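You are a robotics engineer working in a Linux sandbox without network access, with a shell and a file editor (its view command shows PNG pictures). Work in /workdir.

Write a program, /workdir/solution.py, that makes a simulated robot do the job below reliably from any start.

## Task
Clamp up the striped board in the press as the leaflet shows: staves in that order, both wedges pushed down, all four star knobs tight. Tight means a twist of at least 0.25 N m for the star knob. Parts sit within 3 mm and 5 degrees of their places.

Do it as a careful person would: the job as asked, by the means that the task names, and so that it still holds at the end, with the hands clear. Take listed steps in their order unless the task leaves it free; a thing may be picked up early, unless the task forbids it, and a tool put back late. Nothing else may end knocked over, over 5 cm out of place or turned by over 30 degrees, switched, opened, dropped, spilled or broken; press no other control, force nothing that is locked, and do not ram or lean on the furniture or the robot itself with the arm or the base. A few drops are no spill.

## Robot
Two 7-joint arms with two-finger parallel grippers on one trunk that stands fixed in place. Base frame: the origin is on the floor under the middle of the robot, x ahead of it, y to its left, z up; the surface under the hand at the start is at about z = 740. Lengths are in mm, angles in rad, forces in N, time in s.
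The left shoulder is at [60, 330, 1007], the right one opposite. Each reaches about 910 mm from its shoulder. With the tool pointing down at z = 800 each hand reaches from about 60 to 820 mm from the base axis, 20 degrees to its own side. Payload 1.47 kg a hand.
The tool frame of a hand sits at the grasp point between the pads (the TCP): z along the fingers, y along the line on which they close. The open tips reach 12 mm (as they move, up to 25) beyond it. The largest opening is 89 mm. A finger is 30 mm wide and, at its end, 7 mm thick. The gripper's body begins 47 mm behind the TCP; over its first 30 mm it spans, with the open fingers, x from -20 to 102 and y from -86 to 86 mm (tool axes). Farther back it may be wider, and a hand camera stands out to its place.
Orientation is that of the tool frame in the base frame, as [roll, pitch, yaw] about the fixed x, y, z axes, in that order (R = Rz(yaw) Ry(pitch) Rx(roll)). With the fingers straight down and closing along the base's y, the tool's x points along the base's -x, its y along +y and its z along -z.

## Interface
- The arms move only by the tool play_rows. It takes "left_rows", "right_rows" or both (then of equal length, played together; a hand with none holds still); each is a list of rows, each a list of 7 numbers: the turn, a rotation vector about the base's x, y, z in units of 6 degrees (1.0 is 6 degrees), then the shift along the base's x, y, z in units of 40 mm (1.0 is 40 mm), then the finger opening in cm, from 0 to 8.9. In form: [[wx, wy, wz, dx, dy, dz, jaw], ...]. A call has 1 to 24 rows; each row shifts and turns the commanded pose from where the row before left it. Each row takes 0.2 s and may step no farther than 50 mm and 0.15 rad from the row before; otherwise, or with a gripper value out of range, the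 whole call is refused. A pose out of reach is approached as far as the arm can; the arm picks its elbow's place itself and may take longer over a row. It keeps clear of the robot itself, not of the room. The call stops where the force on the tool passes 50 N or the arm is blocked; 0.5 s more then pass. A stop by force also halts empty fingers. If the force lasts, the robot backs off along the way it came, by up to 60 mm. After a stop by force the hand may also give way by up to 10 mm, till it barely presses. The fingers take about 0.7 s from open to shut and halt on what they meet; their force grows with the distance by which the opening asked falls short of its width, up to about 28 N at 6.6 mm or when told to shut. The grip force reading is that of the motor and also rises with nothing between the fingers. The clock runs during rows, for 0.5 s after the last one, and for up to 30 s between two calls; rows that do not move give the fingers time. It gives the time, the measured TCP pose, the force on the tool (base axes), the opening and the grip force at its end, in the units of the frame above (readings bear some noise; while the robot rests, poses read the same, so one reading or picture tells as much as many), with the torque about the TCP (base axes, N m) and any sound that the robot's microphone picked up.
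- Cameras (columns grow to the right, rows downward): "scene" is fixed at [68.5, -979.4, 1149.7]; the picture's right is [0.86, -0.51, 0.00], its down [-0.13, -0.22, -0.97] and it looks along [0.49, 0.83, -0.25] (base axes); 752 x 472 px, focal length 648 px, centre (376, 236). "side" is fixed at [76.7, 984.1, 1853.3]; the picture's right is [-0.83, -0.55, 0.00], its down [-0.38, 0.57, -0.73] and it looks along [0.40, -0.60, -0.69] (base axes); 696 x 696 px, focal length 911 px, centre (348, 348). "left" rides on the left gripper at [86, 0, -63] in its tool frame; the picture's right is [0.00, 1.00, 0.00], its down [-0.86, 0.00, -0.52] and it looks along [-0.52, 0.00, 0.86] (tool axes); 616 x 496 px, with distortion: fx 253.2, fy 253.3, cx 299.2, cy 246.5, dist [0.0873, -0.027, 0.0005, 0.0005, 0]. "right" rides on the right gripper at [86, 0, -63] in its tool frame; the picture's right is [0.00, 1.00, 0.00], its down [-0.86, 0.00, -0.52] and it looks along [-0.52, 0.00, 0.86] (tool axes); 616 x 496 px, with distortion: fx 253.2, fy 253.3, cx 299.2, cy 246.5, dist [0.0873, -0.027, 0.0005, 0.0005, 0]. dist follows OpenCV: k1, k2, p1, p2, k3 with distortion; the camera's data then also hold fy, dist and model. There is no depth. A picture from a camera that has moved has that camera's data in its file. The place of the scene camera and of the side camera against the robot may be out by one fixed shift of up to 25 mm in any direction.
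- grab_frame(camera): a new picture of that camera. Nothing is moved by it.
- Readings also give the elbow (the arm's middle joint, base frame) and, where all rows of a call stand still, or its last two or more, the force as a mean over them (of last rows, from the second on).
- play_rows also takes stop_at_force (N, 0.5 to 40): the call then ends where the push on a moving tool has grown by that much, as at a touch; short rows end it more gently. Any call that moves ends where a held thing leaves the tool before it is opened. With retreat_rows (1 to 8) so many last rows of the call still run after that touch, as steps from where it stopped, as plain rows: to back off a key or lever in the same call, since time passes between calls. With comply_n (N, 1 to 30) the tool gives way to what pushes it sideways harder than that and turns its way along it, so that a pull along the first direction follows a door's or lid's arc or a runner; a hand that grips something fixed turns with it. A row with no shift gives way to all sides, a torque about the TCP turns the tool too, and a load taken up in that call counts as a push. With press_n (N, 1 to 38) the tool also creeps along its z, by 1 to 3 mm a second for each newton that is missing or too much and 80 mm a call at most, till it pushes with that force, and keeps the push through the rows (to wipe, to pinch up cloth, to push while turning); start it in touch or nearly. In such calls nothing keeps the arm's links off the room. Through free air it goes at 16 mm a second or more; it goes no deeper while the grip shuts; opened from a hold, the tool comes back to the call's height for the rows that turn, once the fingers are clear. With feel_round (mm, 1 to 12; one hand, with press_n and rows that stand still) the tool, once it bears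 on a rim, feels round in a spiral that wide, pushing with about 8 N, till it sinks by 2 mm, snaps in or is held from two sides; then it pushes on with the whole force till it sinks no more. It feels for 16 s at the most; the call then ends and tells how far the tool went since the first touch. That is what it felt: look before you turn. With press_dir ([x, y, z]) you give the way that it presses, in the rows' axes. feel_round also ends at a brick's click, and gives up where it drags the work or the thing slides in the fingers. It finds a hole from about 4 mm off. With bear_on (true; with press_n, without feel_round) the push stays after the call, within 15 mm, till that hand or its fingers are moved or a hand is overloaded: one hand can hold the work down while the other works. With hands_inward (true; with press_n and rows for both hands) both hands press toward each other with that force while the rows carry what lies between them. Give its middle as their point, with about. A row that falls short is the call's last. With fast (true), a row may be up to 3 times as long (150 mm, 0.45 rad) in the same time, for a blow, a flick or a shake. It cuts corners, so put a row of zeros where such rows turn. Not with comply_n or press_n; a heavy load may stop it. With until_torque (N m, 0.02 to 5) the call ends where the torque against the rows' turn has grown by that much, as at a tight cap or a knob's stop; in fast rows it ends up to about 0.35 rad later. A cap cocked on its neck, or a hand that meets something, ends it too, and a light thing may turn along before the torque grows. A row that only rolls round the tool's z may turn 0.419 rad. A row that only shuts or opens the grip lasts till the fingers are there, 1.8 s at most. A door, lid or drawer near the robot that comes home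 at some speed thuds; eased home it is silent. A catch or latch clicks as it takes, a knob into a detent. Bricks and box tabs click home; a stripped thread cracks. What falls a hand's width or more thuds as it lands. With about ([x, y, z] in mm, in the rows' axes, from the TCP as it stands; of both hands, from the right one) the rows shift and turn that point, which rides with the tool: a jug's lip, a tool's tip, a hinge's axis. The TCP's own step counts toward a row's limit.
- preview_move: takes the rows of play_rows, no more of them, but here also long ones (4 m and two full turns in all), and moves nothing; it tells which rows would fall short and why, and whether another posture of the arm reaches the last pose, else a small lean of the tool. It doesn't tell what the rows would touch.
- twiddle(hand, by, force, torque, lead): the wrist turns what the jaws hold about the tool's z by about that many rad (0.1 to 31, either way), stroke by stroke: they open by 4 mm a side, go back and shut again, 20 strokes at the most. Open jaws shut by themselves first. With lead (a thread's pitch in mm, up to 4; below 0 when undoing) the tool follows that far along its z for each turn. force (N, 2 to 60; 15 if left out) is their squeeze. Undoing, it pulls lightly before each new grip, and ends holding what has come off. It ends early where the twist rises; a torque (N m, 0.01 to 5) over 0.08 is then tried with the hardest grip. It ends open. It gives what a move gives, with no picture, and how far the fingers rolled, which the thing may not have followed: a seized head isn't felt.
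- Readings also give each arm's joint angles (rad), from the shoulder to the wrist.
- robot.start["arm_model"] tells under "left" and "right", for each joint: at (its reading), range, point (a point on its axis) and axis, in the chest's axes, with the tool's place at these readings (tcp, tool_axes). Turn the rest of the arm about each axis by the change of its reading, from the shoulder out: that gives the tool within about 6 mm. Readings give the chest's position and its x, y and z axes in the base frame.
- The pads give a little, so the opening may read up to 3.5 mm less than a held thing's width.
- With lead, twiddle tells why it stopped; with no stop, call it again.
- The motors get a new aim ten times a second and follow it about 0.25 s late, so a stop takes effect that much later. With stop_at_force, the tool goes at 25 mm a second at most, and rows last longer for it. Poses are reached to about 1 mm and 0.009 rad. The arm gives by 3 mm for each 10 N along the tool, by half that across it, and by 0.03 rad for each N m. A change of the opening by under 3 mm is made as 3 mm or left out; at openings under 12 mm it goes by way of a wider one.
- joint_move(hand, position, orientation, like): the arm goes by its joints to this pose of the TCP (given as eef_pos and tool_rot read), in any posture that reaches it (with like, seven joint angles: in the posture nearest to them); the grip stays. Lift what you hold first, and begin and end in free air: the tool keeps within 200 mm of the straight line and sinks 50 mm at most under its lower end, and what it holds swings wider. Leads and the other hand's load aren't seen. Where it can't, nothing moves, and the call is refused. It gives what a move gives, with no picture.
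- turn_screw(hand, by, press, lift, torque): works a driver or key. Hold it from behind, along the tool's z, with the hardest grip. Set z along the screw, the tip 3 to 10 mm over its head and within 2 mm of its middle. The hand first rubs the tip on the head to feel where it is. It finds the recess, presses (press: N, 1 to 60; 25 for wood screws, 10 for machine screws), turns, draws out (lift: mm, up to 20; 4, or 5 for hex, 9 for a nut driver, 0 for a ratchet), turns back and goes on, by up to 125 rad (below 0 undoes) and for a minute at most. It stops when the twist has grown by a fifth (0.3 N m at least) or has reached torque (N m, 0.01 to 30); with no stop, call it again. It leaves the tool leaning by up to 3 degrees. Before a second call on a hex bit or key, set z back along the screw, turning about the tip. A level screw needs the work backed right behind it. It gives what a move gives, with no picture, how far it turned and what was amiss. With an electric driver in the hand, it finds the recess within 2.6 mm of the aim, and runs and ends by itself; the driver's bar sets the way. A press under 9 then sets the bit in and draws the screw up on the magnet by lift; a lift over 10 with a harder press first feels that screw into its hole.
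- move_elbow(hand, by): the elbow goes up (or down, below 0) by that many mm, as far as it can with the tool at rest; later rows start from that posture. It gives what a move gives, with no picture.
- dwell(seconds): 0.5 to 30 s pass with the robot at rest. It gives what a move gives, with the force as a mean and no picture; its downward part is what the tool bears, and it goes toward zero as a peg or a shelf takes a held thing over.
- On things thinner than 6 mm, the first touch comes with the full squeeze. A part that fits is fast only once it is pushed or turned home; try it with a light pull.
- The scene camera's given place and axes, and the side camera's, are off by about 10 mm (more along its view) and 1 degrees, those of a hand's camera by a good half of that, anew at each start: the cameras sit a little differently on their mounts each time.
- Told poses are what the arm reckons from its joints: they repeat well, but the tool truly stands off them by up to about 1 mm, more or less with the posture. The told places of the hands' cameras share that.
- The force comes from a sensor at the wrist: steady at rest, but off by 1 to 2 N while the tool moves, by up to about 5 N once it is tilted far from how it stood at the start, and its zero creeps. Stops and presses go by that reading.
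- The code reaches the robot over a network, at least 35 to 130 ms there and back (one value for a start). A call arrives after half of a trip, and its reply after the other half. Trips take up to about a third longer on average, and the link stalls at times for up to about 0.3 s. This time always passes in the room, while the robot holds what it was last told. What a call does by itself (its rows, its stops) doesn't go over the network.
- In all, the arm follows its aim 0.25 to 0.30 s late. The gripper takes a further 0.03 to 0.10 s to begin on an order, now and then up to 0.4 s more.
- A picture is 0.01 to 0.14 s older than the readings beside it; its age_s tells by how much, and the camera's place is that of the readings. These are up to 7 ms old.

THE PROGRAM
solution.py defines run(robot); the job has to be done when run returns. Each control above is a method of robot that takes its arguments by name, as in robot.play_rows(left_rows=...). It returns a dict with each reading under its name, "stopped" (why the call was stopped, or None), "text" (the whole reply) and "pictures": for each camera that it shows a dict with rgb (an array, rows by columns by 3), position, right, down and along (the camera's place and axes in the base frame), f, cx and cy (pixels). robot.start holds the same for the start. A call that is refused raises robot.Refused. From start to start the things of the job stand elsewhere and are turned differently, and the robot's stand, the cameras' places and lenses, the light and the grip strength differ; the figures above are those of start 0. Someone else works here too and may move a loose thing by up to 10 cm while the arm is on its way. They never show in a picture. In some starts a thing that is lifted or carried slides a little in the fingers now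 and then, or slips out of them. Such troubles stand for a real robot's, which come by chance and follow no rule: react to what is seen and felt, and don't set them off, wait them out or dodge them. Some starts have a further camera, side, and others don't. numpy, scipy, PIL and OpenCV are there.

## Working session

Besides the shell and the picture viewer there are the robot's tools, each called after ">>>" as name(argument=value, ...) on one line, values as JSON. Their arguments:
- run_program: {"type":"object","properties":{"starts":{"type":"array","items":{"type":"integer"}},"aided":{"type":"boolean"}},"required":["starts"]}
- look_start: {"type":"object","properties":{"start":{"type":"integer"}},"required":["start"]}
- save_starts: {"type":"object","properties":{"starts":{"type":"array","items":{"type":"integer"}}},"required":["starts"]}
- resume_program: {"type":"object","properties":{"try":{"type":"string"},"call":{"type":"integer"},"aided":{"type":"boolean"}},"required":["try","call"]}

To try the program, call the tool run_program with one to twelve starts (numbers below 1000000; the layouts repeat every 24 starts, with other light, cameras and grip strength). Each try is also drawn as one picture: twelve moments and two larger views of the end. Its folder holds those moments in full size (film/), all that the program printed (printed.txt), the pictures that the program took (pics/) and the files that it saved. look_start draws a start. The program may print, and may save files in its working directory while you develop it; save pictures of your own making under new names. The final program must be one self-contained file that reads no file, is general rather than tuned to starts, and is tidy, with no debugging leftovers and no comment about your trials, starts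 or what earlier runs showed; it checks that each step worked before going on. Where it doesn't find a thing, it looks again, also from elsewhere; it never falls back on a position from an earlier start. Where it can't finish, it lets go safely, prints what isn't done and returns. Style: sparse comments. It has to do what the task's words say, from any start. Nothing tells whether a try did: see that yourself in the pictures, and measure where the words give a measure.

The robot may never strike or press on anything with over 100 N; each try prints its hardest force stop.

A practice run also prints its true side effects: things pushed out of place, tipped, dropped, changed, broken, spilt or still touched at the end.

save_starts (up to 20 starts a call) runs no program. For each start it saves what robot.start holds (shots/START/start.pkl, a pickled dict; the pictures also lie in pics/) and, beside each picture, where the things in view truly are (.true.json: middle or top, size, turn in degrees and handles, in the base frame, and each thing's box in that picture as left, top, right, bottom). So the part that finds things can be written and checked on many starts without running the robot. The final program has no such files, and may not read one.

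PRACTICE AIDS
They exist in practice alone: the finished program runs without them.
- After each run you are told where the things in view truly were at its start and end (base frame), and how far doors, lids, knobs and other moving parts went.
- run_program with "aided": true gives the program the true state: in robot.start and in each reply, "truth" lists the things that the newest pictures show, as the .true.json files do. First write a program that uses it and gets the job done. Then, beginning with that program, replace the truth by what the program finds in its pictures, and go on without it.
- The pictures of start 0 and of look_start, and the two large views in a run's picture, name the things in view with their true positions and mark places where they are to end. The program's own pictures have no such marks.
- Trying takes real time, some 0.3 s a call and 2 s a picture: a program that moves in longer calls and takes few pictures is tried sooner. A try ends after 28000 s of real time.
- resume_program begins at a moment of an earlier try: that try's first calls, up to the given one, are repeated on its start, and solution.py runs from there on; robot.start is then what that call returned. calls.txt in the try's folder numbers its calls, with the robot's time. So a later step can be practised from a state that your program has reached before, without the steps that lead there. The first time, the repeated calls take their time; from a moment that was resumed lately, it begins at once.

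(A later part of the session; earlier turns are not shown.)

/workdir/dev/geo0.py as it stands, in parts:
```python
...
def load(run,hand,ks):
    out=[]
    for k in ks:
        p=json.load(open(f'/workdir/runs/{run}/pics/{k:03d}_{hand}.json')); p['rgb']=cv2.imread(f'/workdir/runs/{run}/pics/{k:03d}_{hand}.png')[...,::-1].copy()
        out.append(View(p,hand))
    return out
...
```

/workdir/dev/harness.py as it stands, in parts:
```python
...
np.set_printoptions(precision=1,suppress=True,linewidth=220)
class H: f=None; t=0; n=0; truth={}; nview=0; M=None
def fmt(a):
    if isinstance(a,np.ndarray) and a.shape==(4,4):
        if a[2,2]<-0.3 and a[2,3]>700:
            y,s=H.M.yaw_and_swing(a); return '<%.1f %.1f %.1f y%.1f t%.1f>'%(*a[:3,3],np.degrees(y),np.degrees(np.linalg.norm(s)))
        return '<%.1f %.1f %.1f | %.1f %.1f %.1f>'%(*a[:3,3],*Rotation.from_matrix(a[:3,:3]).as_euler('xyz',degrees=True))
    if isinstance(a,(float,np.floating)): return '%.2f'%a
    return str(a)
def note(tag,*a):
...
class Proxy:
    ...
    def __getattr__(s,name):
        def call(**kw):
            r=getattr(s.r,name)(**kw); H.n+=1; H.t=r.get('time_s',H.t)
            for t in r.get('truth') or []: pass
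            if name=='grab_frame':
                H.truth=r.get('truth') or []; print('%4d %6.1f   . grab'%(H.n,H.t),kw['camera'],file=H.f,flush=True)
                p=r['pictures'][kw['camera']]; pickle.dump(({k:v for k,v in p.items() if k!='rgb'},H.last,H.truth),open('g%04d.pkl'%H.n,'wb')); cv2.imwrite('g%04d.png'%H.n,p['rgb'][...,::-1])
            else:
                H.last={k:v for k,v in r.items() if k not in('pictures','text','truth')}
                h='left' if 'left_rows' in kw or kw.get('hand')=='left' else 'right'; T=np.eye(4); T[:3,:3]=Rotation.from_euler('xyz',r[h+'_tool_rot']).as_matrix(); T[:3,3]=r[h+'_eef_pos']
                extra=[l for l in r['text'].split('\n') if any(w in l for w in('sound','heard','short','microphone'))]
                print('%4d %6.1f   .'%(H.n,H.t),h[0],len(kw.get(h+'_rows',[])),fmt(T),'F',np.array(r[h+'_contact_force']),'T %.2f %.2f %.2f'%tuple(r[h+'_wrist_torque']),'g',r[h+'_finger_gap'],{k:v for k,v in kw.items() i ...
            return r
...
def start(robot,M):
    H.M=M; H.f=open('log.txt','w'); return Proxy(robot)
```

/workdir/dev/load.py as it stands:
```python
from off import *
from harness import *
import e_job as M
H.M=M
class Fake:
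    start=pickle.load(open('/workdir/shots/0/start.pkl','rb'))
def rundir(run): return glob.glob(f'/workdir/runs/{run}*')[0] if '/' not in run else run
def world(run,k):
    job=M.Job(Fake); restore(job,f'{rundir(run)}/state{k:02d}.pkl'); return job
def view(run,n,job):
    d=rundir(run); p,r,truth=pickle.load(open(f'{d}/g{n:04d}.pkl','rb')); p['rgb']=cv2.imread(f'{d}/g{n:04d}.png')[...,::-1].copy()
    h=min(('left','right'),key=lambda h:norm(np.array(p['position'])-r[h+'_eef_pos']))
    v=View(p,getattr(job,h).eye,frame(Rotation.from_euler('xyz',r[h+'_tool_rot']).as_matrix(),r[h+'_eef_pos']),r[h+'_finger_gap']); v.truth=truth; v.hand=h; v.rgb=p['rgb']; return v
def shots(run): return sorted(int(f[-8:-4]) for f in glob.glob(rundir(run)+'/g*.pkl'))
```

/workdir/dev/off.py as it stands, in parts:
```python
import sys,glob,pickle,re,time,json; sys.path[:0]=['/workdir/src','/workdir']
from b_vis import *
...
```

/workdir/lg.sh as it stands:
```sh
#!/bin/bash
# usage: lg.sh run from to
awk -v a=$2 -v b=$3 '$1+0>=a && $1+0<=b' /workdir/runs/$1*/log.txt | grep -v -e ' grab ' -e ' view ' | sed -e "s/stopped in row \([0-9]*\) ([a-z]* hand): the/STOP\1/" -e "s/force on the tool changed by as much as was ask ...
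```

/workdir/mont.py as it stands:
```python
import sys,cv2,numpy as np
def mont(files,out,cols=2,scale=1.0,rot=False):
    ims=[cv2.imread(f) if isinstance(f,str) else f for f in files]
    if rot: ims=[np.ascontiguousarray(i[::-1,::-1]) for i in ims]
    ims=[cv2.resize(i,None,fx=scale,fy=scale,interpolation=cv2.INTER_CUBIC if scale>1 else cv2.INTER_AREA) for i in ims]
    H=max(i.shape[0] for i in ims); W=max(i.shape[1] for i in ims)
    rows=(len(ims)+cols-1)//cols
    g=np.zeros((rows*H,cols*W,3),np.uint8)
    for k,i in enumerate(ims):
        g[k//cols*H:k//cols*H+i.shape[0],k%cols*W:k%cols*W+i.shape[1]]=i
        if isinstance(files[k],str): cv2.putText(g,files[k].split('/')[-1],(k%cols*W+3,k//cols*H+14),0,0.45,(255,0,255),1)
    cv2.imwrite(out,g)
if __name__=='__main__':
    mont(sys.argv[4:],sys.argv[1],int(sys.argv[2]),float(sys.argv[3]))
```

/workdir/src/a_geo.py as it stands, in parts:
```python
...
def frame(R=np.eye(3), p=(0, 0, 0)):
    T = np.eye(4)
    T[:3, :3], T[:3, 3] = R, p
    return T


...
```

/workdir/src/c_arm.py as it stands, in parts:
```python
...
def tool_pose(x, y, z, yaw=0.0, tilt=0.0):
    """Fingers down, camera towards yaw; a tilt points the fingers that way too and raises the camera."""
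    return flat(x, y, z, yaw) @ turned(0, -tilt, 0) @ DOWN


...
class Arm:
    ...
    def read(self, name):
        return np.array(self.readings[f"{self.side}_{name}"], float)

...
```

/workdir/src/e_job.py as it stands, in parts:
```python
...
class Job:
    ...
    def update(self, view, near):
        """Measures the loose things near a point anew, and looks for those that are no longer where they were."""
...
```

```bash
cd /workdir; n=$(grep 'STEP 8' runs/011_start16/log.txt | awk '{print $1}'); ./lg.sh 011_start16 $n 400 | grep -v -e update -e settle | tail -75
```

```text
 271 401.0 plan right wedge False 16.69 <813.1 -168.9 765.0 | 0.0 0.0 -102.2> <811.7 -175.2 795.5 y77.8 t50.0> 44.00 <370.0 60.0 765.0 | 0.0 0.0 0.0>
 271 401.0 travel right 880.03 0 <806.1 -201.4 880.0 y77.8 t50.0>
 272 402.2 . r 2 <570.1 7.5 880.3 y0.8 t2.4> F [ 0.1 0.3 -0.7] T -0.04 0.02 0.02 g 36.1 
 273 405.6 . r 14 <805.9 -202.0 880.6 y77.7 t50.2> F [ 0.2 -0.5 -0.8] T 0.15 -0.04 0.05 g 88.8 
 274 406.4 . r 1 <805.8 -201.5 880.9 y77.7 t50.2> F [ 0. -0.6 -0.8] T 0.17 -0.04 0.04 g 88.8 
 275 406.4 plan right wedge False 9.52 <813.3 -167.6 765.0 | 0.0 0.0 -101.2> <808.7 -166.7 796.4 y-11.2 t20.0> 52.00 <370.0 30.0 765.0 | 0.0 0.0 0.0>
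 275 406.4 travel right 891.25 0 <797.0 -164.4 891.2 y-11.2 t20.0>
 276 410.8 . r 16 <798.1 -164.8 892.6 y-11.2 t20.2> F [-0.7 -0.2 -0.3] T 0.03 -0.15 0.02 g 88.8 
 277 411.7 . r 1 <798.2 -164.9 892.6 y-11.1 t20.2> F [-0.5 -0.5 -0.3] T 0.06 -0.11 0.04 g 88.8 
 279 412.9 . r 2 <810.2 -168.9 847.1 y-11.8 t20.2> F [-0.9 -0.5 -0.4] T 0.08 -0.18 0.05 g 52.0 
 280 414.0 . r 2 <809.5 -168.4 831.2 y-11.8 t20.2> F [-0.7 -0.1 0.1] T 0.03 -0.13 0.02 g 52.0 
 281 416.0 . r 7 <809.5 -168.4 796.8 y-11.7 t20.2> F [-0.8 0. -0.7] T -0.01 -0.17 0.01 g 52.0 {'saf': 7} 
 282 417.0 . r 1 <809.6 -168.6 797.0 y-12.3 t20.2> F [-0.6 -0.1 -0.3] T 0.00 -0.13 0.01 g 32.0 
 282 417.0 gap 32.00 32.00
 283 418.3 . r 3 <809.6 -168.8 826.4 y-12.3 t20.1> F [-1.1 0. -0.4] T -0.02 -0.18 0.03 g 32.0 
 283 418.3 travel right 857.00 0.15 <370.0 25.9 857.0 y90.0 t20.2>
 284 419.3 . r 2 <809.6 -168.6 856.8 y-12.4 t20.1> F [-0.8 -0.2 -0.7] T 0.02 -0.14 0.03 g 32.0 
 285 424.2 . r 21 <370.1 25.6 857.7 y89.8 t20.5> F [-0.4 0.1 -1. ] T 0.03 -0.07 -0.02 g 32.0 
 286 425.0 . r 1 <370.1 25.7 857.5 y89.7 t20.4> F [-0.4 0.1 -0.9] T 0.02 -0.07 -0.02 g 32.0 
 287 425.0 hold 0.88 <-1.0 0.0 0.8 | 0.1 -0.8 -0.0> [-1.4 0. 0.7]
 287 425.0 local press 0.83 258.90 <0.5 0.7 0.0 | 0.0 0.0 -0.1>
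 288 426.2 . r 1 <370.0 25.7 828.9 y89.8 t21.2> F [ 0.1 0. -1.2] T 0.06 0.00 0.03 g 32.0 
 289 427.0 . r 1 <371.3 26.0 824.1 y89.8 t21.2> F [-0.7 0. -0.3] T 0.02 -0.11 -0.03 g 32.0 
 290 427.9 . r 1 <369.3 26.5 823.5 y90.2 t20.9> F [-0.5 0.9 -0.7] T -0.08 -0.10 -0.03 g 32.0 
 291 428.8 . r 1 <369.2 26.6 823.5 y89.9 t21.1> F [-0.5 -0.5 -0.9] T 0.11 -0.07 -0.01 g 32.0 
 292 429.6 . r 1 <369.5 26.7 823.6 y89.9 t21.1> F [ 0. -0.6 -0.7] T 0.11 -0.01 0.01 g 32.0 
 293 432.1 . r 9 <369.7 26.2 796.8 y89.9 t21.1> F [ 0. 0.2 -0.5] T -0.01 -0.01 0.01 g 32.0 {'saf': 4} 
 293 432.1 lower [-0.3 -0.3 -0.6]
 294 433.1 . r 1 <369.7 26.3 796.8 y89.9 t21.1> F [ 0.1 0. -0.4] T 0.03 -0.01 0.01 g 46.0 
 295 434.4 . r 3 <369.7 26.0 847.4 y89.9 t21.1> F [-0.4 -0.3 -0.6] T 0.07 -0.08 -0.01 g 46.0 
 295 434.4 plan right wedge True 0.00 <370.0 30.0 765.0 | 0.0 0.0 0.0> <370.0 30.0 793.0 y0.0 t0.0> 44.00 <568.4 91.8 783.0 | 0.0 0.0 0.1>
 295 434.4 travel right 889.96 0 <370.0 30.0 890.0 y0.0 t0.0>
 296 435.4 . r 2 <369.5 26.1 890.4 y89.9 t21.1> F [-0.3 0.2 -0.7] T 0.00 -0.05 -0.02 g 46.0 
 297 438.8 . r 14 <370.1 29.2 890.1 y-0.0 t0.2> F [-0.3 0.3 -0.2] T -0.04 -0.05 0.02 g 88.8 
 298 439.7 . r 1 <369.9 29.2 889.9 y0.1 t0.2> F [-0.4 0.3 -0.2] T -0.05 -0.07 0.01 g 88.8 
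 300 441.5 . r 2 <369.0 30.8 843.4 y0.1 t0.3> F [-0.1 0.5 0.3] T -0.07 -0.03 0.01 g 44.4 
 301 442.5 . r 2 <369.4 31.2 827.5 y0.1 t0.3> F [-0.4 0.1 -0.1] T -0.02 -0.07 0.01 g 44.4 
 302 444.5 . r 7 <369.7 30.3 792.9 y0.1 t0.3> F [-0.1 0.1 -0.2] T -0.01 -0.02 0.02 g 44.4 {'saf': 7} 
 303 445.8 . r 1 <369.9 30.5 793.2 y0.0 t0.3> F [ 0. -0.3 0. ] T 0.03 -0.02 0.01 g 23.9 
 303 445.8 gap 23.90 24.00
 304 447.2 . r 3 <369.8 30.6 823.8 y0.0 t0.3> F [ 0. 0.2 -0.7] T -0.03 0.00 0.00 g 23.9 
 304 447.2 travel right 847.20 0 <569.0 91.8 847.2 y0.1 t0.1>
 305 448.0 . r 1 <369.2 31.0 847.3 y0.1 t0.3> F [ 0.2 0.3 -0.2] T -0.03 0.02 0.01 g 23.9 
 306 450.1 . r 7 <569.4 90.6 846.7 y0.1 t0.2> F [-0.1 -0.1 -0.3] T 0.02 -0.01 0.01 g 23.9 
 307 450.9 . r 1 <569.1 90.7 847.5 y0.1 t0.2> F [ 0.4 -0.1 -0.4] T 0.03 0.04 0.01 g 23.9 
 308 450.9 hold 0.85 <-3.5 -0.0 2.4 | 0.0 0.7 -0.0> [-3.1 -0. 2.4]
 308 450.9 local press 0.89 214.33 <0.8 0.2 0.0 | 0.0 0.0 0.1>
 309 451.9 . r 1 <571.2 90.9 841.3 y0.1 t0.6> F [-0.4 0.2 -0.3] T -0.02 -0.06 0.01 g 23.9 
 310 452.8 . r 1 <571.7 91.7 840.6 y0.1 t0.6> F [-0.2 -0.4 -0.3] T 0.08 -0.04 0.01 g 23.9 
 311 455.2 . r 10 <570.9 91.4 831.4 y0.1 t0.7> F [-1.4 -0.1 -0.3] T 0.03 -0.06 0.01 g 23.9 {'saf': 4} STOP9 force; the commanded pose now lies on the row's line, as far along as the tool got
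 311 455.2 lower [-0.4 -0.4 5.9]
 312 456.1 . r 1 <571.5 91.1 837.0 y0.1 t1.0> F [-0.1 0.3 -0.6] T -0.03 -0.01 -0.01 g 23.9 
 313 457.0 . r 1 <571.1 93.2 840.3 y0.1 t1.0> F [-0.2 0.5 -0.3] T -0.06 -0.03 0.02 g 23.9 
 314 459.4 . r 10 <570.9 93.6 830.7 y0.1 t1.2> F [-0.6 0.3 -0.2] T -0.02 0.02 0.03 g 23.9 {'saf': 4} STOP9 force; the commanded pose now lies on the row's line, as far along as the tool got
 314 459.4 lower [-0.4 0.6 5.2]
 315 460.2 . r 1 <572.3 92.5 837.5 y0.1 t1.0> F [ 0.1 -0.2 -0.9] T 0.04 0.01 0.02 g 23.9 
 316 461.1 . r 1 <572.0 90.2 841.2 y0.6 t1.0> F [ 0.1 -0.2 -0.3] T 0.02 0.00 0.01 g 23.9 
 317 461.9 . r 1 <572.0 90.3 839.9 y0.1 t0.5> F [-0.6 0.1 -0.4] T 0.00 -0.10 0.01 g 23.9 
 318 462.8 . r 1 <570.6 90.6 841.0 y0.1 t0.6> F [-0.1 0.4 -0.1] T -0.05 -0.03 0.01 g 23.9 
 319 463.6 . r 1 <570.8 90.6 840.9 y0.1 t0.6> F [-0.5 0.2 -0.2] T -0.03 -0.08 0.01 g 23.9 
 320 466.2 . r 10 <570.5 90.8 830.3 y0.1 t0.6> F [-0.9 0.4 -0.8] T -0.05 0.00 0.00 g 23.9 {'saf': 4} STOP10 force; the commanded pose now lies on the row's line, as far along as the tool got
 320 466.2 lower [-0.8 0.2 4.8]
 321 467.0 . r 1 <570.9 90.7 836.3 y0.1 t0.5> F [ 0. -0.1 -0.7] T 0.03 0.01 0.02 g 23.9 
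 322 467.9 . r 1 <571.9 94.0 841.3 y0.1 t1.2> F [-0.3 -0.3 -0.5] T 0.05 -0.05 0.01 g 23.9 
 323 468.7 . r 1 <572.2 93.7 839.8 y0.1 t1.2> F [-0.3 0. -0.6] T 0.00 -0.03 0.00 g 23.9 
 324 469.6 . r 1 <571.1 94.3 840.5 y0.6 t0.5> F [-0.2 0.1 -0.6] T -0.01 -0.05 0.02 g 23.9 
 325 470.4 . r 1 <571.3 94.3 840.7 y0.2 t0.5> F [-0.2 0.3 -0.6] T -0.05 -0.03 0.01 g 23.9 
 326 472.9 . r 10 <571.2 94.8 831.9 y0.1 t0.6> F [-0.3 0. 0.4] T 0.00 -0.02 0.01 g 23.9 {'saf': 4} STOP9 force; the commanded pose now lies on the row's line, as far along as the tool got
 326 472.9 lower [-0.1 0.6 6.4]
 327 473.7 . r 1 <570.8 94.3 837.7 y0.1 t0.6> F [ 0.3 0.2 -0.7] T -0.03 0.04 0.01 g 23.9 
 328 474.6 . r 1 <571.2 88.9 839.9 y0.1 t1.3> F [-0.6 -0.1 0.2] T 0.03 -0.08 0.02 g 23.9 
 329 477.1 . r 10 <570.8 89.3 830.2 y0.2 t1.4> F [-0.8 1.3 0.2] T 0.09 0.04 0.00 g 23.9 {'saf': 4} STOP10 force; the commanded pose now lies on the row's line, as far along as the tool got
 329 477.1 lower [-0.5 -0.1 4.7]
 330 478.0 . r 1 <571.8 87.9 836.8 y0.1 t1.2> F [-0.5 0. -0.8] T 0.00 -0.08 0.00 g 23.9 
 330 478.0 TROUBLE the wedge did not go into its slot
```

```bash
cd /workdir; sed -i 's#/workdir/runs/$1\*/log.txt#/workdir/runs/$1/log.txt#' lg.sh; ./lg.sh 011_start16 258 271 | grep -v -e update -e settle | head -22; grep 'out of reach' runs/011_start2/log.txt | head -1 | cut -c1-420;  python - <<'E'
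import sys; sys.path.insert(0,'/workdir')
from mont import mont
import glob
r='/workdir/runs/011_start16/'
f=sorted(glob.glob(r+'v*.jpg')); print(f[-8:])
mont([f[-6],f[-1],f[-3],f[-2]],'/workdir/tmp/a.png',2,0.8)
E
```

```text
 258 381.9 . r 1 <513.1 -296.4 826.8 y44.0 t0.1> F [-0.1 0.1 -0.4] T 0.00 -0.01 0.01 g 43.9 
 259 382.8 . r 1 <511.4 -296.2 827.0 y43.5 t0.1> F [ 0. -0.1 -0.5] T 0.03 0.00 0.01 g 43.9 
 260 384.8 . r 7 <511.9 -296.2 792.7 y43.5 t0.1> F [ 0.1 -0.2 -0.2] T 0.04 0.02 0.01 g 43.9 {'saf': 7} 
 261 386.0 . r 1 <511.7 -296.3 792.6 y43.5 t0.1> F [ 0.1 -0.2 -0.1] T 0.03 0.01 0.01 g 23.9 
 261 386.0 gap 23.90 24.00
 262 387.3 . r 3 <511.4 -296.4 823.1 y43.5 t0.1> F [-0.2 -0.2 -1. ] T 0.04 -0.03 0.01 g 23.9 
 262 387.3 travel right 888.60 0 <568.1 7.8 846.6 y0.1 t0.1>
 263 388.5 . r 3 <511.5 -296.5 889.2 y43.5 t0.2> F [ 0. -0.1 -0.2] T 0.03 0.00 0.00 g 23.9 
 264 391.2 . r 10 <569.3 7.9 846.8 y0.3 t0.4> F [ 0.1 0.3 -0.7] T -0.04 0.00 0.02 g 23.9 
 265 392.0 . r 1 <569.1 7.6 847.1 y0.4 t0.4> F [ 0. 0.1 -0.5] T -0.01 -0.01 0.02 g 23.9 
 266 392.0 hold 0.93 <-0.4 -0.2 -0.5 | 0.0 2.5 -0.0> [ 0.8 -0.2 -0.5]
 266 392.0 local press 0.90 254.97 <0.3 1.4 0.0 | 0.0 0.0 0.4>
 267 393.2 . r 1 <567.5 7.7 837.2 y0.4 t2.4> F [ 0. -0.2 -0.4] T 0.05 0.00 0.03 g 23.9 
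 268 395.9 . r 10 <569.0 7.6 822.9 y0.3 t2.2> F [ 3.2 0.4 -0.5] T 0.05 -0.16 -0.03 g 23.9 {'saf': 4} 
 268 395.9 lower [ 1.9 -0.2 0.8]
 269 398.3 . r 9 <570.7 8.3 813.7 y0.3 t2.1> F [ 0.4 -0.6 5.2] T 0.00 -0.06 -0.06 g 23.9 {'saf': 8} 
 269 398.3 wedge [1.6 0.4 3.6]
 270 399.7 . r 1 <570.6 8.3 813.5 y0.3 t2.0> F [ 0.3 0.2 -0.2] T -0.04 0.03 0.02 g 36.1 
 271 401.0 . r 3 <569.6 7.5 850.5 y0.8 t2.4> F [ 0.1 0.2 -0.2] T -0.02 0.01 0.01 g 36.1 
 271 401.0 STEP 9 set a wedge
 271 401.0 plan right wedge False 16.69 <813.1 -168.9 765.0 | 0.0 0.0 -102.2> <811.7 -175.2 795.5 y77.8 t50.0> 44.00 <370.0 60.0 765.0 | 0.0 0.0 0.0>
 271 401.0 travel right 880.03 0 <806.1 -201.4 880.0 y77.8 t50.0>
 145  224.2   . l 9 <503.8 -94.7 866.1 y3.8 t0.2> F [ 0.   0.  -0.2] T 0.01 0.00 -0.01 g 88.5   left hand out of reach, approached as far as the arm can: row 6 (row 6: joint 1 at its end (1 is at the shoulder); short by 35.0 mm and 0.017 rad)
['/workdir/runs/011_start16/v0250.jpg', '/workdir/runs/011_start16/v0254.jpg', '/workdir/runs/011_start16/v0266.jpg', '/workdir/runs/011_start16/v0275.jpg', '/workdir/runs/011_start16/v0278.jpg', '/workdir/runs/011_start16/v0287.jpg', '/workdir/runs/011_start16/v0299.jpg', '/workdir/runs/011_start16/v0308.jpg']
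```

View /workdir/tmp/a.png

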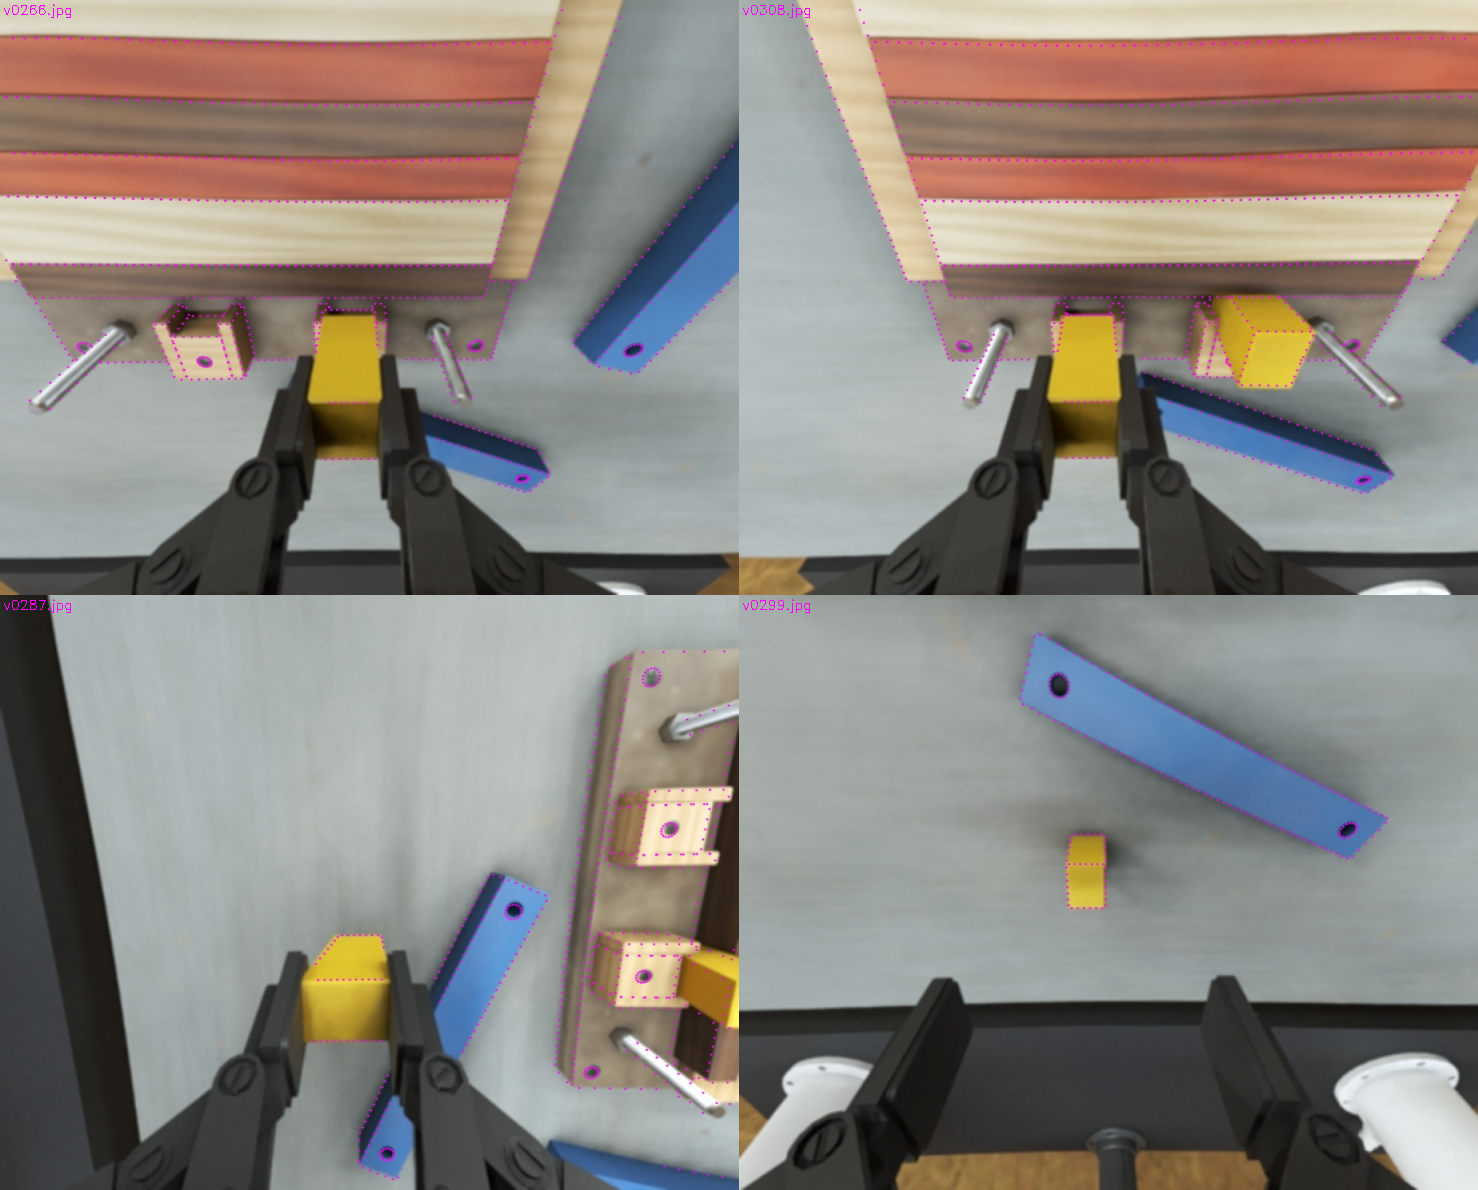

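```bash
cd /workdir; for r in 5 16 2 21; do echo $r; grep -h -e ' hold ' -e 'local' -e lower -e pushed -e laid runs/011_start$r/log.txt | awk '{$2="";print}' | sed -e 's/<[^>]*| / /' | tr -s ' ' | awk '/hold/{printf "\n%s",$0;next} /local/{next} {$1="";printf " %s",$0}' | cut -c1-170; echo; done; grep -h local runs/011*/log.txt | awk '{printf "%s %s %s;",$7,$8,$13}'; python - <<'E'
import pickle,numpy as np
s=pickle.load(open('/workdir/shots/0/start.pkl','rb'))
for h in('left','right'):
    m=s['arm_model'][h]
    for k,v in m.items(): print(h,k,np.round(v,3).tolist())
E
```

```text
5

49 hold 0.62 -0.0 0.1 -0.1> [-1.4 -0.1 -0.7]  lower [0.5 0.1 0.8]  pushed 0.44 [-1. 0. 0.]  laid 0.80 -1.7 0.0 0.1>
83 hold 0.81 -0.0 -0.1 -0.2> [-0.5 0. -0.8]  lower [ 0.2 -0.3 0.6]  pushed 0.24 [-0.9 0.3 -0.1]  laid 0.74 -1.5 0.1 0.1>
114 hold 0.92 -0.0 0.3 -0.1> [ 1.2 0. -0.3]  lower [ 0.1 -0.4 1. ]  pushed 0.24 [-1.1 0.2 -0.2]  laid 0.84 0.7 0.2 0.1>
143 hold 0.71 -0.0 -0.4 -0.2> [-0.6 -0.1 -0. ]  lower [ 0.3 -0.1 -0.2]  pushed 0.14 [-1.4 0.1 0.3]  laid 0.76 1.3 0.2 0.1>
175 hold 0.96 -0.0 -0.3 -0.0> [ 1. -0.1 -0.9]  lower [ 0.9 -0.2 0.9]  pushed 0.04 [-1. -0.1 -0.1]  laid 0.83 -3.6 -0.3 -0.1>

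16

47 hold 0.81 -0.0 0.1 -0.2> [-0.4 -0. -0.4]  lower [-0.3 0.1 0.6]  pushed 0.62 [-1. 0.2 0.2]  laid 0.80 -1.6 -0.3 -0.2>
80 hold 0.73 -0.0 0.2 -0.1> [-0.4 -0.2 -0.3]  lower [0.4 0.8 0.5]  pushed 0.45 [-1.2 0.2 0.4]  laid 0.72 -0.9 0.0 0.1>
111 hold 0.97 0.0 0.3 -0.1> [ 0.1 0. -0.4]  lower [-0.1 -0.2 0.8]  pushed 0.55 [-1.1 0. 0.1]  laid 0.84 0.0 -0.1 -0.1>
139 hold 0.79 0.0 0.3 -0.2> [ 0.5 0.1 -0.4]  lower [ 0.5 -0.6 0.6]  pushed 0.55 [-1.3 0.2 -0.1]  laid 0.76 2.0 0.1 0.1>
168 hold 0.95 -0.0 0.3 -0.1> [ 0.4 -0. -0.4]  lower [ 0.3 -0.3 0.4]  pushed 0.35 [-1.4 -0.4 -0.1]  laid 0.85 -3.1 -0.2 -0.1>
198 hold 0.85 0.1 0.3 -0.2> [-0.1 -0.3 -0.1]  lower [ 0. -0.5 0. ]  pushed 0.35 [-1.1 -0.4 -0.2]  laid 0.79 -1.3 -0.2 -0.0>
232 hold 0.81 0.1 1.3 -0.3> [-1.3 -0.2 0.2]  lower [0.8 0.4 1.1]  pushed -0.25 [-1.3 -0.1 -0.3]  laid 0.72 0.9 0.0 0.2>
266 hold 0.93 0.0 2.5 -0.0> [ 0.8 -0.2 -0.5]  lower [ 1.9 -0.2 0.8]
287 hold 0.88 0.1 -0.8 -0.0> [-1.4 0. 0.7]  lower [-0.3 -0.3 -0.6]
308 hold 0.85 0.0 0.7 -0.0> [-3.1 -0. 2.4]  lower [-0.4 -0.4 5.9]  lower [-0.4 0.6 5.2]  lower [-0.8 0.2 4.8]  lower [-0.1 0.6 6.4]  lower [-0.5 -0.1 4.7]

2

49 hold 0.81 -0.0 -0.4 -0.2> [ 0.4 -0.1 0.1]  lower [0.6 0. 0.1]  pushed 0.39 [-0.7 0.2 0.3]  laid 0.82 -2.1 0.1 0.1>
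99 hold 0.71 -0.0 -0.3 -0.2> [ 0. 0. -0.1]  lower [0.4 0.2 0.2]  pushed 0.52 [-1.3 0.2 0.1]  laid 0.71 -1.6 -0.1 -0.1>
128 hold 0.97 0.0 -0.1 -0.0> [ 0.1 0. -0.4]  lower [0.3 0. 0.4]  pushed 0.42 [-1.3 0.1 0. ]  laid 0.85 0.8 -0.1 -0.1>

21

49 hold 0.79 -0.0 -0.1 0.0> [-0.1 -0.1 0.2]  lower [ 0.1 0.5 -0. ]  pushed 0.53 [-0.6 0.4 0.3]  laid 0.79 -1.6 0.1 0.0>
79 hold 0.77 0.0 -0.1 0.2> [ 0.4 -0.1 -0.1]  lower [0.1 0.2 0.3]  pushed 0.43 [-0.4 0.5 0.3]  laid 0.75 -1.4 0.3 0.1>
105 hold 0.96 -0.0 0.2 -0.0> [ 1. -0.1 -0.1]  lower [-0.2 -0.1 0.5]  pushed 0.53 [-0.4 0.3 0.2]  laid 0.84 0.6 0.1 0.0>
135 hold 0.76 -0.0 -0.7 -0.2> [ 0.2 -0.1 0.5]  lower [ 0. -0.1 0.7]  pushed 0.33 [-1.4 0.3 -0.1]  laid 0.77 1.4 0.3 0.1>
165 hold 0.97 0.0 -0.1 -0.0> [ 1.2 0. -0.4]  lower [ 0.3 -0.5 0.3]  pushed 0.33 [-1. 0.5 0.1]  laid 0.85 -3.3 0.1 0.1>
198 hold 0.70 -0.0 -0.2 -0.0> [ 1. 0. -0.6]  lower [0.4 0.8 0.4]  pushed 0.33 [-1.5 0.3 0.1]  laid 0.77 -1.7 -0.1 -0.1>
225 hold 0.76 0.0 0.3 -0.1> [-0.5 -0.2 0.1]  lower [0. 0.1 0.3]  pushed 0.33 [-1. 0.4 0. ]  laid 0.74 1.0 -0.1 -0.0>

<0.1 -0.3 0.1>;<-0.1 -0.5 -0.0>;<0.4 -0.7 -0.3>;<-1.4 -0.5 -0.2>;<-1.2 -0.3 -0.1>;<-0.4 0.4 0.1>;<0.9 -0.1 0.1>;<0.3 1.4 0.4>;<0.5 0.7 -0.1>;<0.8 0.2 0.1>;<-0.2 -0.2 -0.1>;<0.1 -0.2 -0.0>;<-0.8 0.1 -0.0>;<-0.3 -0.0 -0.1>;<-0.4 -0.0 -0.0>;<-0.3 0.3 0.0>;<-0.7 0.1 -0.0>;<-0.4 0.4 -0.0>;<-1.0 0.2 0.1>;<-0.0 0.3 0.1>;<-0.0 0.2 -0.0>;<0.0 -0.3 0.0>;<-0.3 0.3 0.1>;<-0.1 0.4 0.1>;<-0.9 0.5 0.2>;left at [-0.662, -0.269, -0.112, 2.084, -0.031, 1.324, 2.379]
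left range [[-3.054, 3.054], [-2.025, 2.059], [-3.054, 3.054], [-0.052, 3.159], [-3.054, 3.054], [-1.658, 3.107], [-3.054, 3.054]]
left point [[60.0, 330.0, 0.0], [60.0, 330.0, 0.0], [-1.4, 282.2, 282.5], [34.7, 317.7, 296.3], [287.0, 561.9, 288.0], [287.0, 561.9, 288.0], [341.9, 614.4, 191.0]]
left axis [[0.0, 0.0, -1.0], [-0.614, 0.789, 0.0], [0.21, 0.163, -0.964], [-0.696, 0.718, -0.03], [-0.701, -0.67, 0.244], [-0.691, 0.723, 0.0], [-0.0, -0.0, 1.0]]Traceback (most recent call last):
  File "<stdin>", line 5, in <module>
    return _wrapfunc(a, 'round', decimals=decimals, out=out)
    return _wrapit(obj, method, *args, **kwds)
    result = getattr(arr, method)(*args, **kwds)
numpy._core._exceptions._UFuncOutputCastingError: Cannot cast ufunc 'multiply' output from dtype('float64') to dtype('bool') with casting rule 'same_kind'
```

```bash
cd /workdir/dev; cat > t_j.py <<'E'
from load import *
for run in ('011_start21','011_start16'):
  for n in shots(run)[::2]:
    p,r,t=pickle.load(open(f'{rundir(run)}/g{n:04d}.pkl','rb')); h=min(('left','right'),key=lambda h:norm(np.array(p['position'])-r[h+'_eef_pos']))
    T=frame(Rotation.from_euler('xyz',r[h+'_tool_rot']).as_matrix(),r[h+'_eef_pos'])
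    print(n,h[0],fmt(T),'b%.0f'%np.degrees(np.arctan2(T[1,3]-330*(1 if h=='left' else -1),T[0,3]-60)),np.round(r[h+'_joint angles'],2).tolist())
s=Fake.start['arm_model']
for k,v in s['right'].items(): print(k,v)
print({k:v for k,v in s['left'].items() if k in('tcp','tool_axes')})
E
python t_j.py; ../lg.sh 011_start21 242 242 | head -1; grep 'out of reach' ../runs/011_start21/log.txt | head -1 | cut -c100-420
```

```text
4 l <398.5 418.8 990.2 y0.0 t15.1> b15 [0.63, -0.9, -0.75, 2.57, -0.65, 1.1, 0.26]
10 l <589.6 129.8 989.8 y0.1 t29.9> b-21 [2.24, -0.09, -1.82, 2.12, -0.54, 0.57, 0.8]
16 l <610.2 104.3 899.9 y79.9 t14.9> b-22 [2.96, -0.76, -2.18, 1.46, -0.85, 1.42, 2.29]
24 r <720.7 -330.6 989.9 y0.2 t29.7> b-0 [-0.15, 0.3, 0.16, 1.79, -0.08, 0.53, 0.05]
30 r <600.6 63.7 900.3 y-80.1 t14.9> b36 [0.61, 1.01, 0.27, 0.71, -0.44, 1.6, 2.19]
37 l <700.7 348.9 865.8 y-90.2 t0.2> b2 [2.38, -1.28, -1.65, 1.28, -1.27, 1.58, -1.07]
66 l <693.8 99.7 842.1 y0.0 t0.2> b-20 [2.91, -1.27, -1.82, 1.07, -1.18, 1.51, 0.79]
79 l <669.0 123.1 822.9 y90.2 t0.6> b-19 [2.78, -1.16, -1.93, 1.32, -1.07, 1.36, 2.4]
96 l <492.2 547.8 865.6 y116.7 t0.3> b27 [1.41, -0.9, -1.63, 2.06, -0.98, 1.23, 2.24]
121 l <647.4 100.6 842.6 y-0.0 t0.1> b-21 [2.74, -1.2, -1.79, 1.38, -1.16, 1.44, 0.92]
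135 l <629.2 125.2 821.8 y89.9 t0.4> b-20 [2.66, -1.07, -1.92, 1.56, -1.05, 1.27, 2.48]
155 l <478.6 314.5 866.5 y23.0 t0.3> b-2 [1.69, -1.05, -1.43, 2.29, -1.09, 1.33, 1.22]
183 l <613.5 99.9 846.4 y0.2 t0.2> b-23 [2.67, -1.1, -1.81, 1.55, -1.09, 1.37, 0.98]
198 l <599.4 124.4 823.0 y89.9 t0.2> b-21 [2.62, -0.94, -1.98, 1.7, -0.94, 1.16, 2.49]
215 l <457.6 -0.5 876.4 y-87.0 t20.2> b-40 [2.41, -1.3, -1.5, 2.12, -1.25, 1.14, -0.14]
240 l <565.6 100.8 846.2 y0.0 t0.1> b-24 [2.56, -0.98, -1.81, 1.78, -1.01, 1.26, 1.03]
4 l <398.9 419.1 990.0 y-0.2 t14.8> b15 [0.08, -0.66, -0.33, 2.6, -0.18, 0.93, -0.12]
10 l <589.9 129.9 989.8 y-0.2 t30.1> b-21 [0.68, 0.02, -0.28, 2.14, -0.39, 0.53, 0.69]
16 l <611.2 52.7 899.6 y80.0 t15.2> b-27 [1.05, 0.77, -0.76, 1.33, 0.26, 1.27, 1.75]
24 r <719.5 -330.6 989.6 y0.1 t30.0> b-0 [0.39, 0.32, -0.44, 1.8, 0.26, 0.53, -0.17]
30 r <603.2 26.2 900.0 y-79.9 t15.1> b33 [0.83, 0.85, -0.31, 1.02, -0.0, 1.41, 2.0]
37 l <658.3 380.8 865.7 y92.7 t0.2> b5 [2.34, -0.78, -2.18, 1.57, -0.68, 1.16, 1.93]
66 l <691.7 49.9 843.8 y-0.0 t3.7> b-24 [3.03, -1.17, -2.01, 1.07, -1.06, 1.37, 0.83]
80 l <669.9 27.1 822.1 y-89.9 t0.6> b-26 [3.04, -1.28, -1.87, 1.05, -1.16, 1.46, -0.69]
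101 l <520.1 289.3 865.8 y-101.9 t0.4> b-5 [1.91, -1.14, -1.48, 2.12, -1.15, 1.43, -0.91]
126 l <647.2 50.5 842.5 y-0.0 t0.3> b-25 [2.92, -1.13, -1.95, 1.28, -1.03, 1.37, 0.91]
139 l <629.9 25.8 822.6 y-89.7 t0.7> b-28 [2.91, -1.24, -1.83, 1.31, -1.17, 1.41, -0.56]
158 l <420.5 314.4 866.4 y-102.2 t0.4> b-2 [1.56, -1.25, -1.3, 2.47, -1.16, 1.48, -0.87]
185 l <614.2 50.5 846.4 y0.1 t0.0> b-27 [2.83, -1.09, -1.88, 1.44, -1.04, 1.36, 1.0]
198 l <589.5 57.4 826.4 y-90.0 t30.6> b-27 [2.38, -1.46, -1.65, 1.82, -1.18, 1.02, -0.62]
222 r <603.8 -485.3 876.6 y5.5 t20.2> b-16 [-0.26, 0.25, -0.04, 2.12, 0.33, 0.47, -0.67]
250 r <566.4 49.9 846.5 y0.2 t0.3> b37 [0.67, 0.67, -0.04, 1.45, 0.03, 1.02, 0.62]
266 r <569.1 7.6 847.1 y0.4 t0.4> b34 [0.62, 0.59, -0.04, 1.57, 0.02, 0.98, 0.57]
278 r <798.2 -164.9 892.6 y-11.1 t20.2> b13 [0.42, 0.9, -0.28, 1.05, 0.07, 0.89, 0.43]
299 r <369.9 29.2 889.9 y0.1 t0.2> b49 [0.7, 0.11, 0.16, 2.14, -0.03, 0.89, 0.88]
at [-0.39759, 0.13683, -0.3358, 1.74393, 0.04468, 1.26763, 2.39686]
range [[-3.05433, 3.05433], [-2.02458, 2.05949], [-3.05433, 3.05433], [-0.05236, 3.15905], [-3.05433, 3.05433], [-1.65806, 3.10669], [-3.05433, 3.05433]]
point [[60.0, -330.0, 0.0], [60.0, -330.0, 0.0], [96.9, -345.5, 290.3], [135.4, -380.4, 283.5], [395.4, -614.9, 255.5], [395.4, -614.9, 255.5], [451.2, -666.6, 158.6]]
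axis [[0.0, 0.0, 1.0], [0.3871, 0.922, 0.0], [0.1258, -0.0528, 0.9907], [0.6665, 0.7442, -0.0449], [0.7022, -0.6468, -0.2975], [0.677, 0.736, -0.0023], [-0.0008, -0.0024, -1.0]]
slides [False, False, False, False, False, False, False]
tcp [451.1, -666.9, 8.8]
tool_axes [[-1.0, -0.001, 0.0008], [-0.001, 1.0, -0.0024], [-0.0008, -0.0024, -1.0]]
{'tcp': [342.0, 614.5, 41.2], 'tool_axes': [[-1.0, 0.0008, -0.0001], [0.0008, 1.0, 0.0003], [0.0001, 0.0004, -1.0]]}
 242 373.7 . l 9 <490.7 -97.1 891.0 y-38.3 t0.3> F [0.5 0.5 0.1] T -0.08 0.07 0.02 g 88.7 left hand out of reach, approached as far as the arm can: row 6 (row 6: joint 1 at its end (1 is at 
 hand out of reach, approached as far as the arm can: row 6 (row 6: joint 1 at its end (1 is at the shoulder); short by 3.0 mm and 0.017 rad)
```

```bash
cd /workdir; cp solution.py dev/main_dev.py; sed -i "s/'g',r\[h+'_finger_gap'\],/'g',r[h+'_finger_gap'],'J'+','.join('%.1f'%q for q in r[h+'_joint angles']) if H.J else '',/; s/class H: f=None;/class H: J=False; f=None;/" dev/harness.py; cat > solution.py <<'E'
import sys; sys.path[:0]=['/workdir/src','/workdir/dev']
from harness import *
import e_job as M
from e_job import *
def run(robot):
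    H.J=True
    job=M.Job(start(robot,M))
    for arm in job.arms:
        s=arm.sign
        note('start',np.round(arm.read('joint angles'),2).tolist(),arm.read('elbow'))
        r=arm.robot.move_elbow(hand=arm.side,by=300); arm.readings.update(r); note('elbow',arm.read('elbow'),r['text'][:150].replace('\n',' '))
        for x,y,z,yaw,t in [(400,420,990,0,15),(720,440,990,0,30),(590,130,990,0,30),(600,100,900,-80,15),(600,100,900,80,15),(340,560,980,0,0),(660,380,866,92,0),(650,50,860,0,0),(400,230,866,40,0),(400,230,830,-90,0),(650,50,860,90,0),(440,-100,866,-20,0),(400,-200,866,-40,0),(340,560,980,0,0),(700,330,880,-90,0)]:
            arm.go(tool_pose(x,s*y,z,rad(s*yaw),rad(t)))
        arm.go(tool_pose(340,s*560,980))
E
```

```text
(no output)
```

>>> run_program(starts=[21,16], aided=true)

```text
start 21: the program ran to its end; ended at 126 s after 38 calls; force stops 0; side effects: none; picture: runs/012_start21/film.png
truly, at the start (base frame, mm): walnut stave middle [701.0, 372.0, 751.0], turned -90.0 degrees; ash stave middle [758.0, 385.0, 751.0], turned -84.0 degrees; padauk stave middle [503.0, 525.0, 751.0], turned -64.0 degrees; walnut stave middle [658.0, 398.0, 751.0], turned -90.0 degrees; padauk stave middle [456.0, 305.0, 751.0], turned -157.0 degrees; ash stave middle [604.0, 403.0, 751.0], turned -94.0 degrees; walnut stave middle [459.0, -15.0, 751.0], turned -87.0 degrees; yellow wedge middle [462.0, -168.0, 765.0], turned -142.0 degrees; blue clamping bar middle [604.0, -76.0, 751.0], turned 76.0 degrees; yellow wedge middle [376.0, -49.0, 765.0], turned -172.0 degrees; blue clamping bar middle [662.0, -158.0, 751.0], turned -90.0 degrees; star knob middle [797.0, -250.0, 771.0], turned -104.0 degrees; star knob middle [780.0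, -318.0, 771.0], turned -104.0 degrees; star knob middle [865.0, -267.0, 771.0], turned -104.0 degrees; star knob middle [848.0, -335.0, 771.0], turned -104.0 degrees
truly, at the end (base frame, mm): walnut stave middle [701.0, 372.0, 751.0], turned -90.0 degrees; ash stave middle [758.0, 385.0, 751.0], turned -84.0 degrees; padauk stave middle [503.0, 525.0, 751.0], turned -64.0 degrees; walnut stave middle [658.0, 398.0, 751.0], turned -90.0 degrees; padauk stave middle [456.0, 305.0, 751.0], turned -157.0 degrees; ash stave middle [604.0, 403.0, 751.0], turned -94.0 degrees; walnut stave middle [459.0, -15.0, 751.0], turned -87.0 degrees; yellow wedge middle [462.0, -168.0, 765.0], turned -142.0 degrees; blue clamping bar middle [604.0, -76.0, 751.0], turned 76.0 degrees; yellow wedge middle [376.0, -49.0, 765.0], turned -172.0 degrees; blue clamping bar middle [662.0, -158.0, 751.0], turned -90.0 degrees; star knob middle [797.0, -250.0, 771.0], turned -104.0 degrees; star knob middle [780.0, -318.0, 771.0], turned -104.0 degrees; star knob middle [865.0, -267.0, 771.0], turned -104.0 degrees; star knob middle [848.0, -335.0, 771.0], turned -104.0 degrees; cell cover middle [440.0, -810.0, 751.0], turned -90.0 degrees

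start 16: the program ran to its end; ended at 125 s after 38 calls; force stops 0; side effects: none; picture: runs/012_start16/film.png
truly, at the start (base frame, mm): walnut stave middle [706.0, 350.0, 751.0], turned -90.0 degrees; ash stave middle [780.0, 284.0, 751.0], turned 105.0 degrees; padauk stave middle [525.0, 314.0, 751.0], turned -102.0 degrees; walnut stave middle [660.0, 356.0, 751.0], turned 93.0 degrees; padauk stave middle [426.0, 338.0, 751.0], turned -102.0 degrees; ash stave middle [604.0, 350.0, 751.0], turned -90.0 degrees; walnut stave middle [618.0, -485.0, 751.0], turned 5.0 degrees; yellow wedge middle [812.0, -168.0, 765.0], turned 168.0 degrees; blue clamping bar middle [432.0, -46.0, 751.0], turned 156.0 degrees; yellow wedge middle [511.0, -297.0, 765.0], turned -46.0 degrees; blue clamping bar middle [630.0, -189.0, 751.0], turned -104.0 degrees; star knob middle [709.0, -289.0, 771.0], turned -90.0 degrees; star knob middle [709.0, -359.0, 771.0], turned -90.0 degrees; star knob middle [779.0, -289.0, 771.0], turned -90.0 degrees; star knob middle [779.0, -359.0, 771.0], turned -90.0 degrees; cell cover middle [440.0, -860.0, 751.0], turned -90.0 degrees
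truly, at the end (base frame, mm): walnut stave middle [706.0, 350.0, 751.0], turned -90.0 degrees; ash stave middle [780.0, 284.0, 751.0], turned 105.0 degrees; padauk stave middle [525.0, 314.0, 751.0], turned -102.0 degrees; walnut stave middle [660.0, 356.0, 751.0], turned 93.0 degrees; padauk stave middle [426.0, 338.0, 751.0], turned -102.0 degrees; ash stave middle [604.0, 350.0, 751.0], turned -90.0 degrees; walnut stave middle [618.0, -485.0, 751.0], turned 5.0 degrees; yellow wedge middle [812.0, -168.0, 765.0], turned 168.0 degrees; blue clamping bar middle [432.0, -46.0, 751.0], turned 156.0 degrees; yellow wedge middle [511.0, -297.0, 765.0], turned -46.0 degrees; blue clamping bar middle [630.0, -189.0, 751.0], turned -104.0 degrees; star knob middle [709.0, -289.0, 771.0], turned -90.0 degrees; star knob middle [709.0, -359.0, 771.0], turned -90.0 degrees; star knob middle [779.0, -289.0, 771.0], turned -90.0 degrees; star knob middle [779.0, -359.0, 771.0], turned -90.0 degrees; cell cover middle [440.0, -860.0, 751.0], turned -90.0 degrees
```

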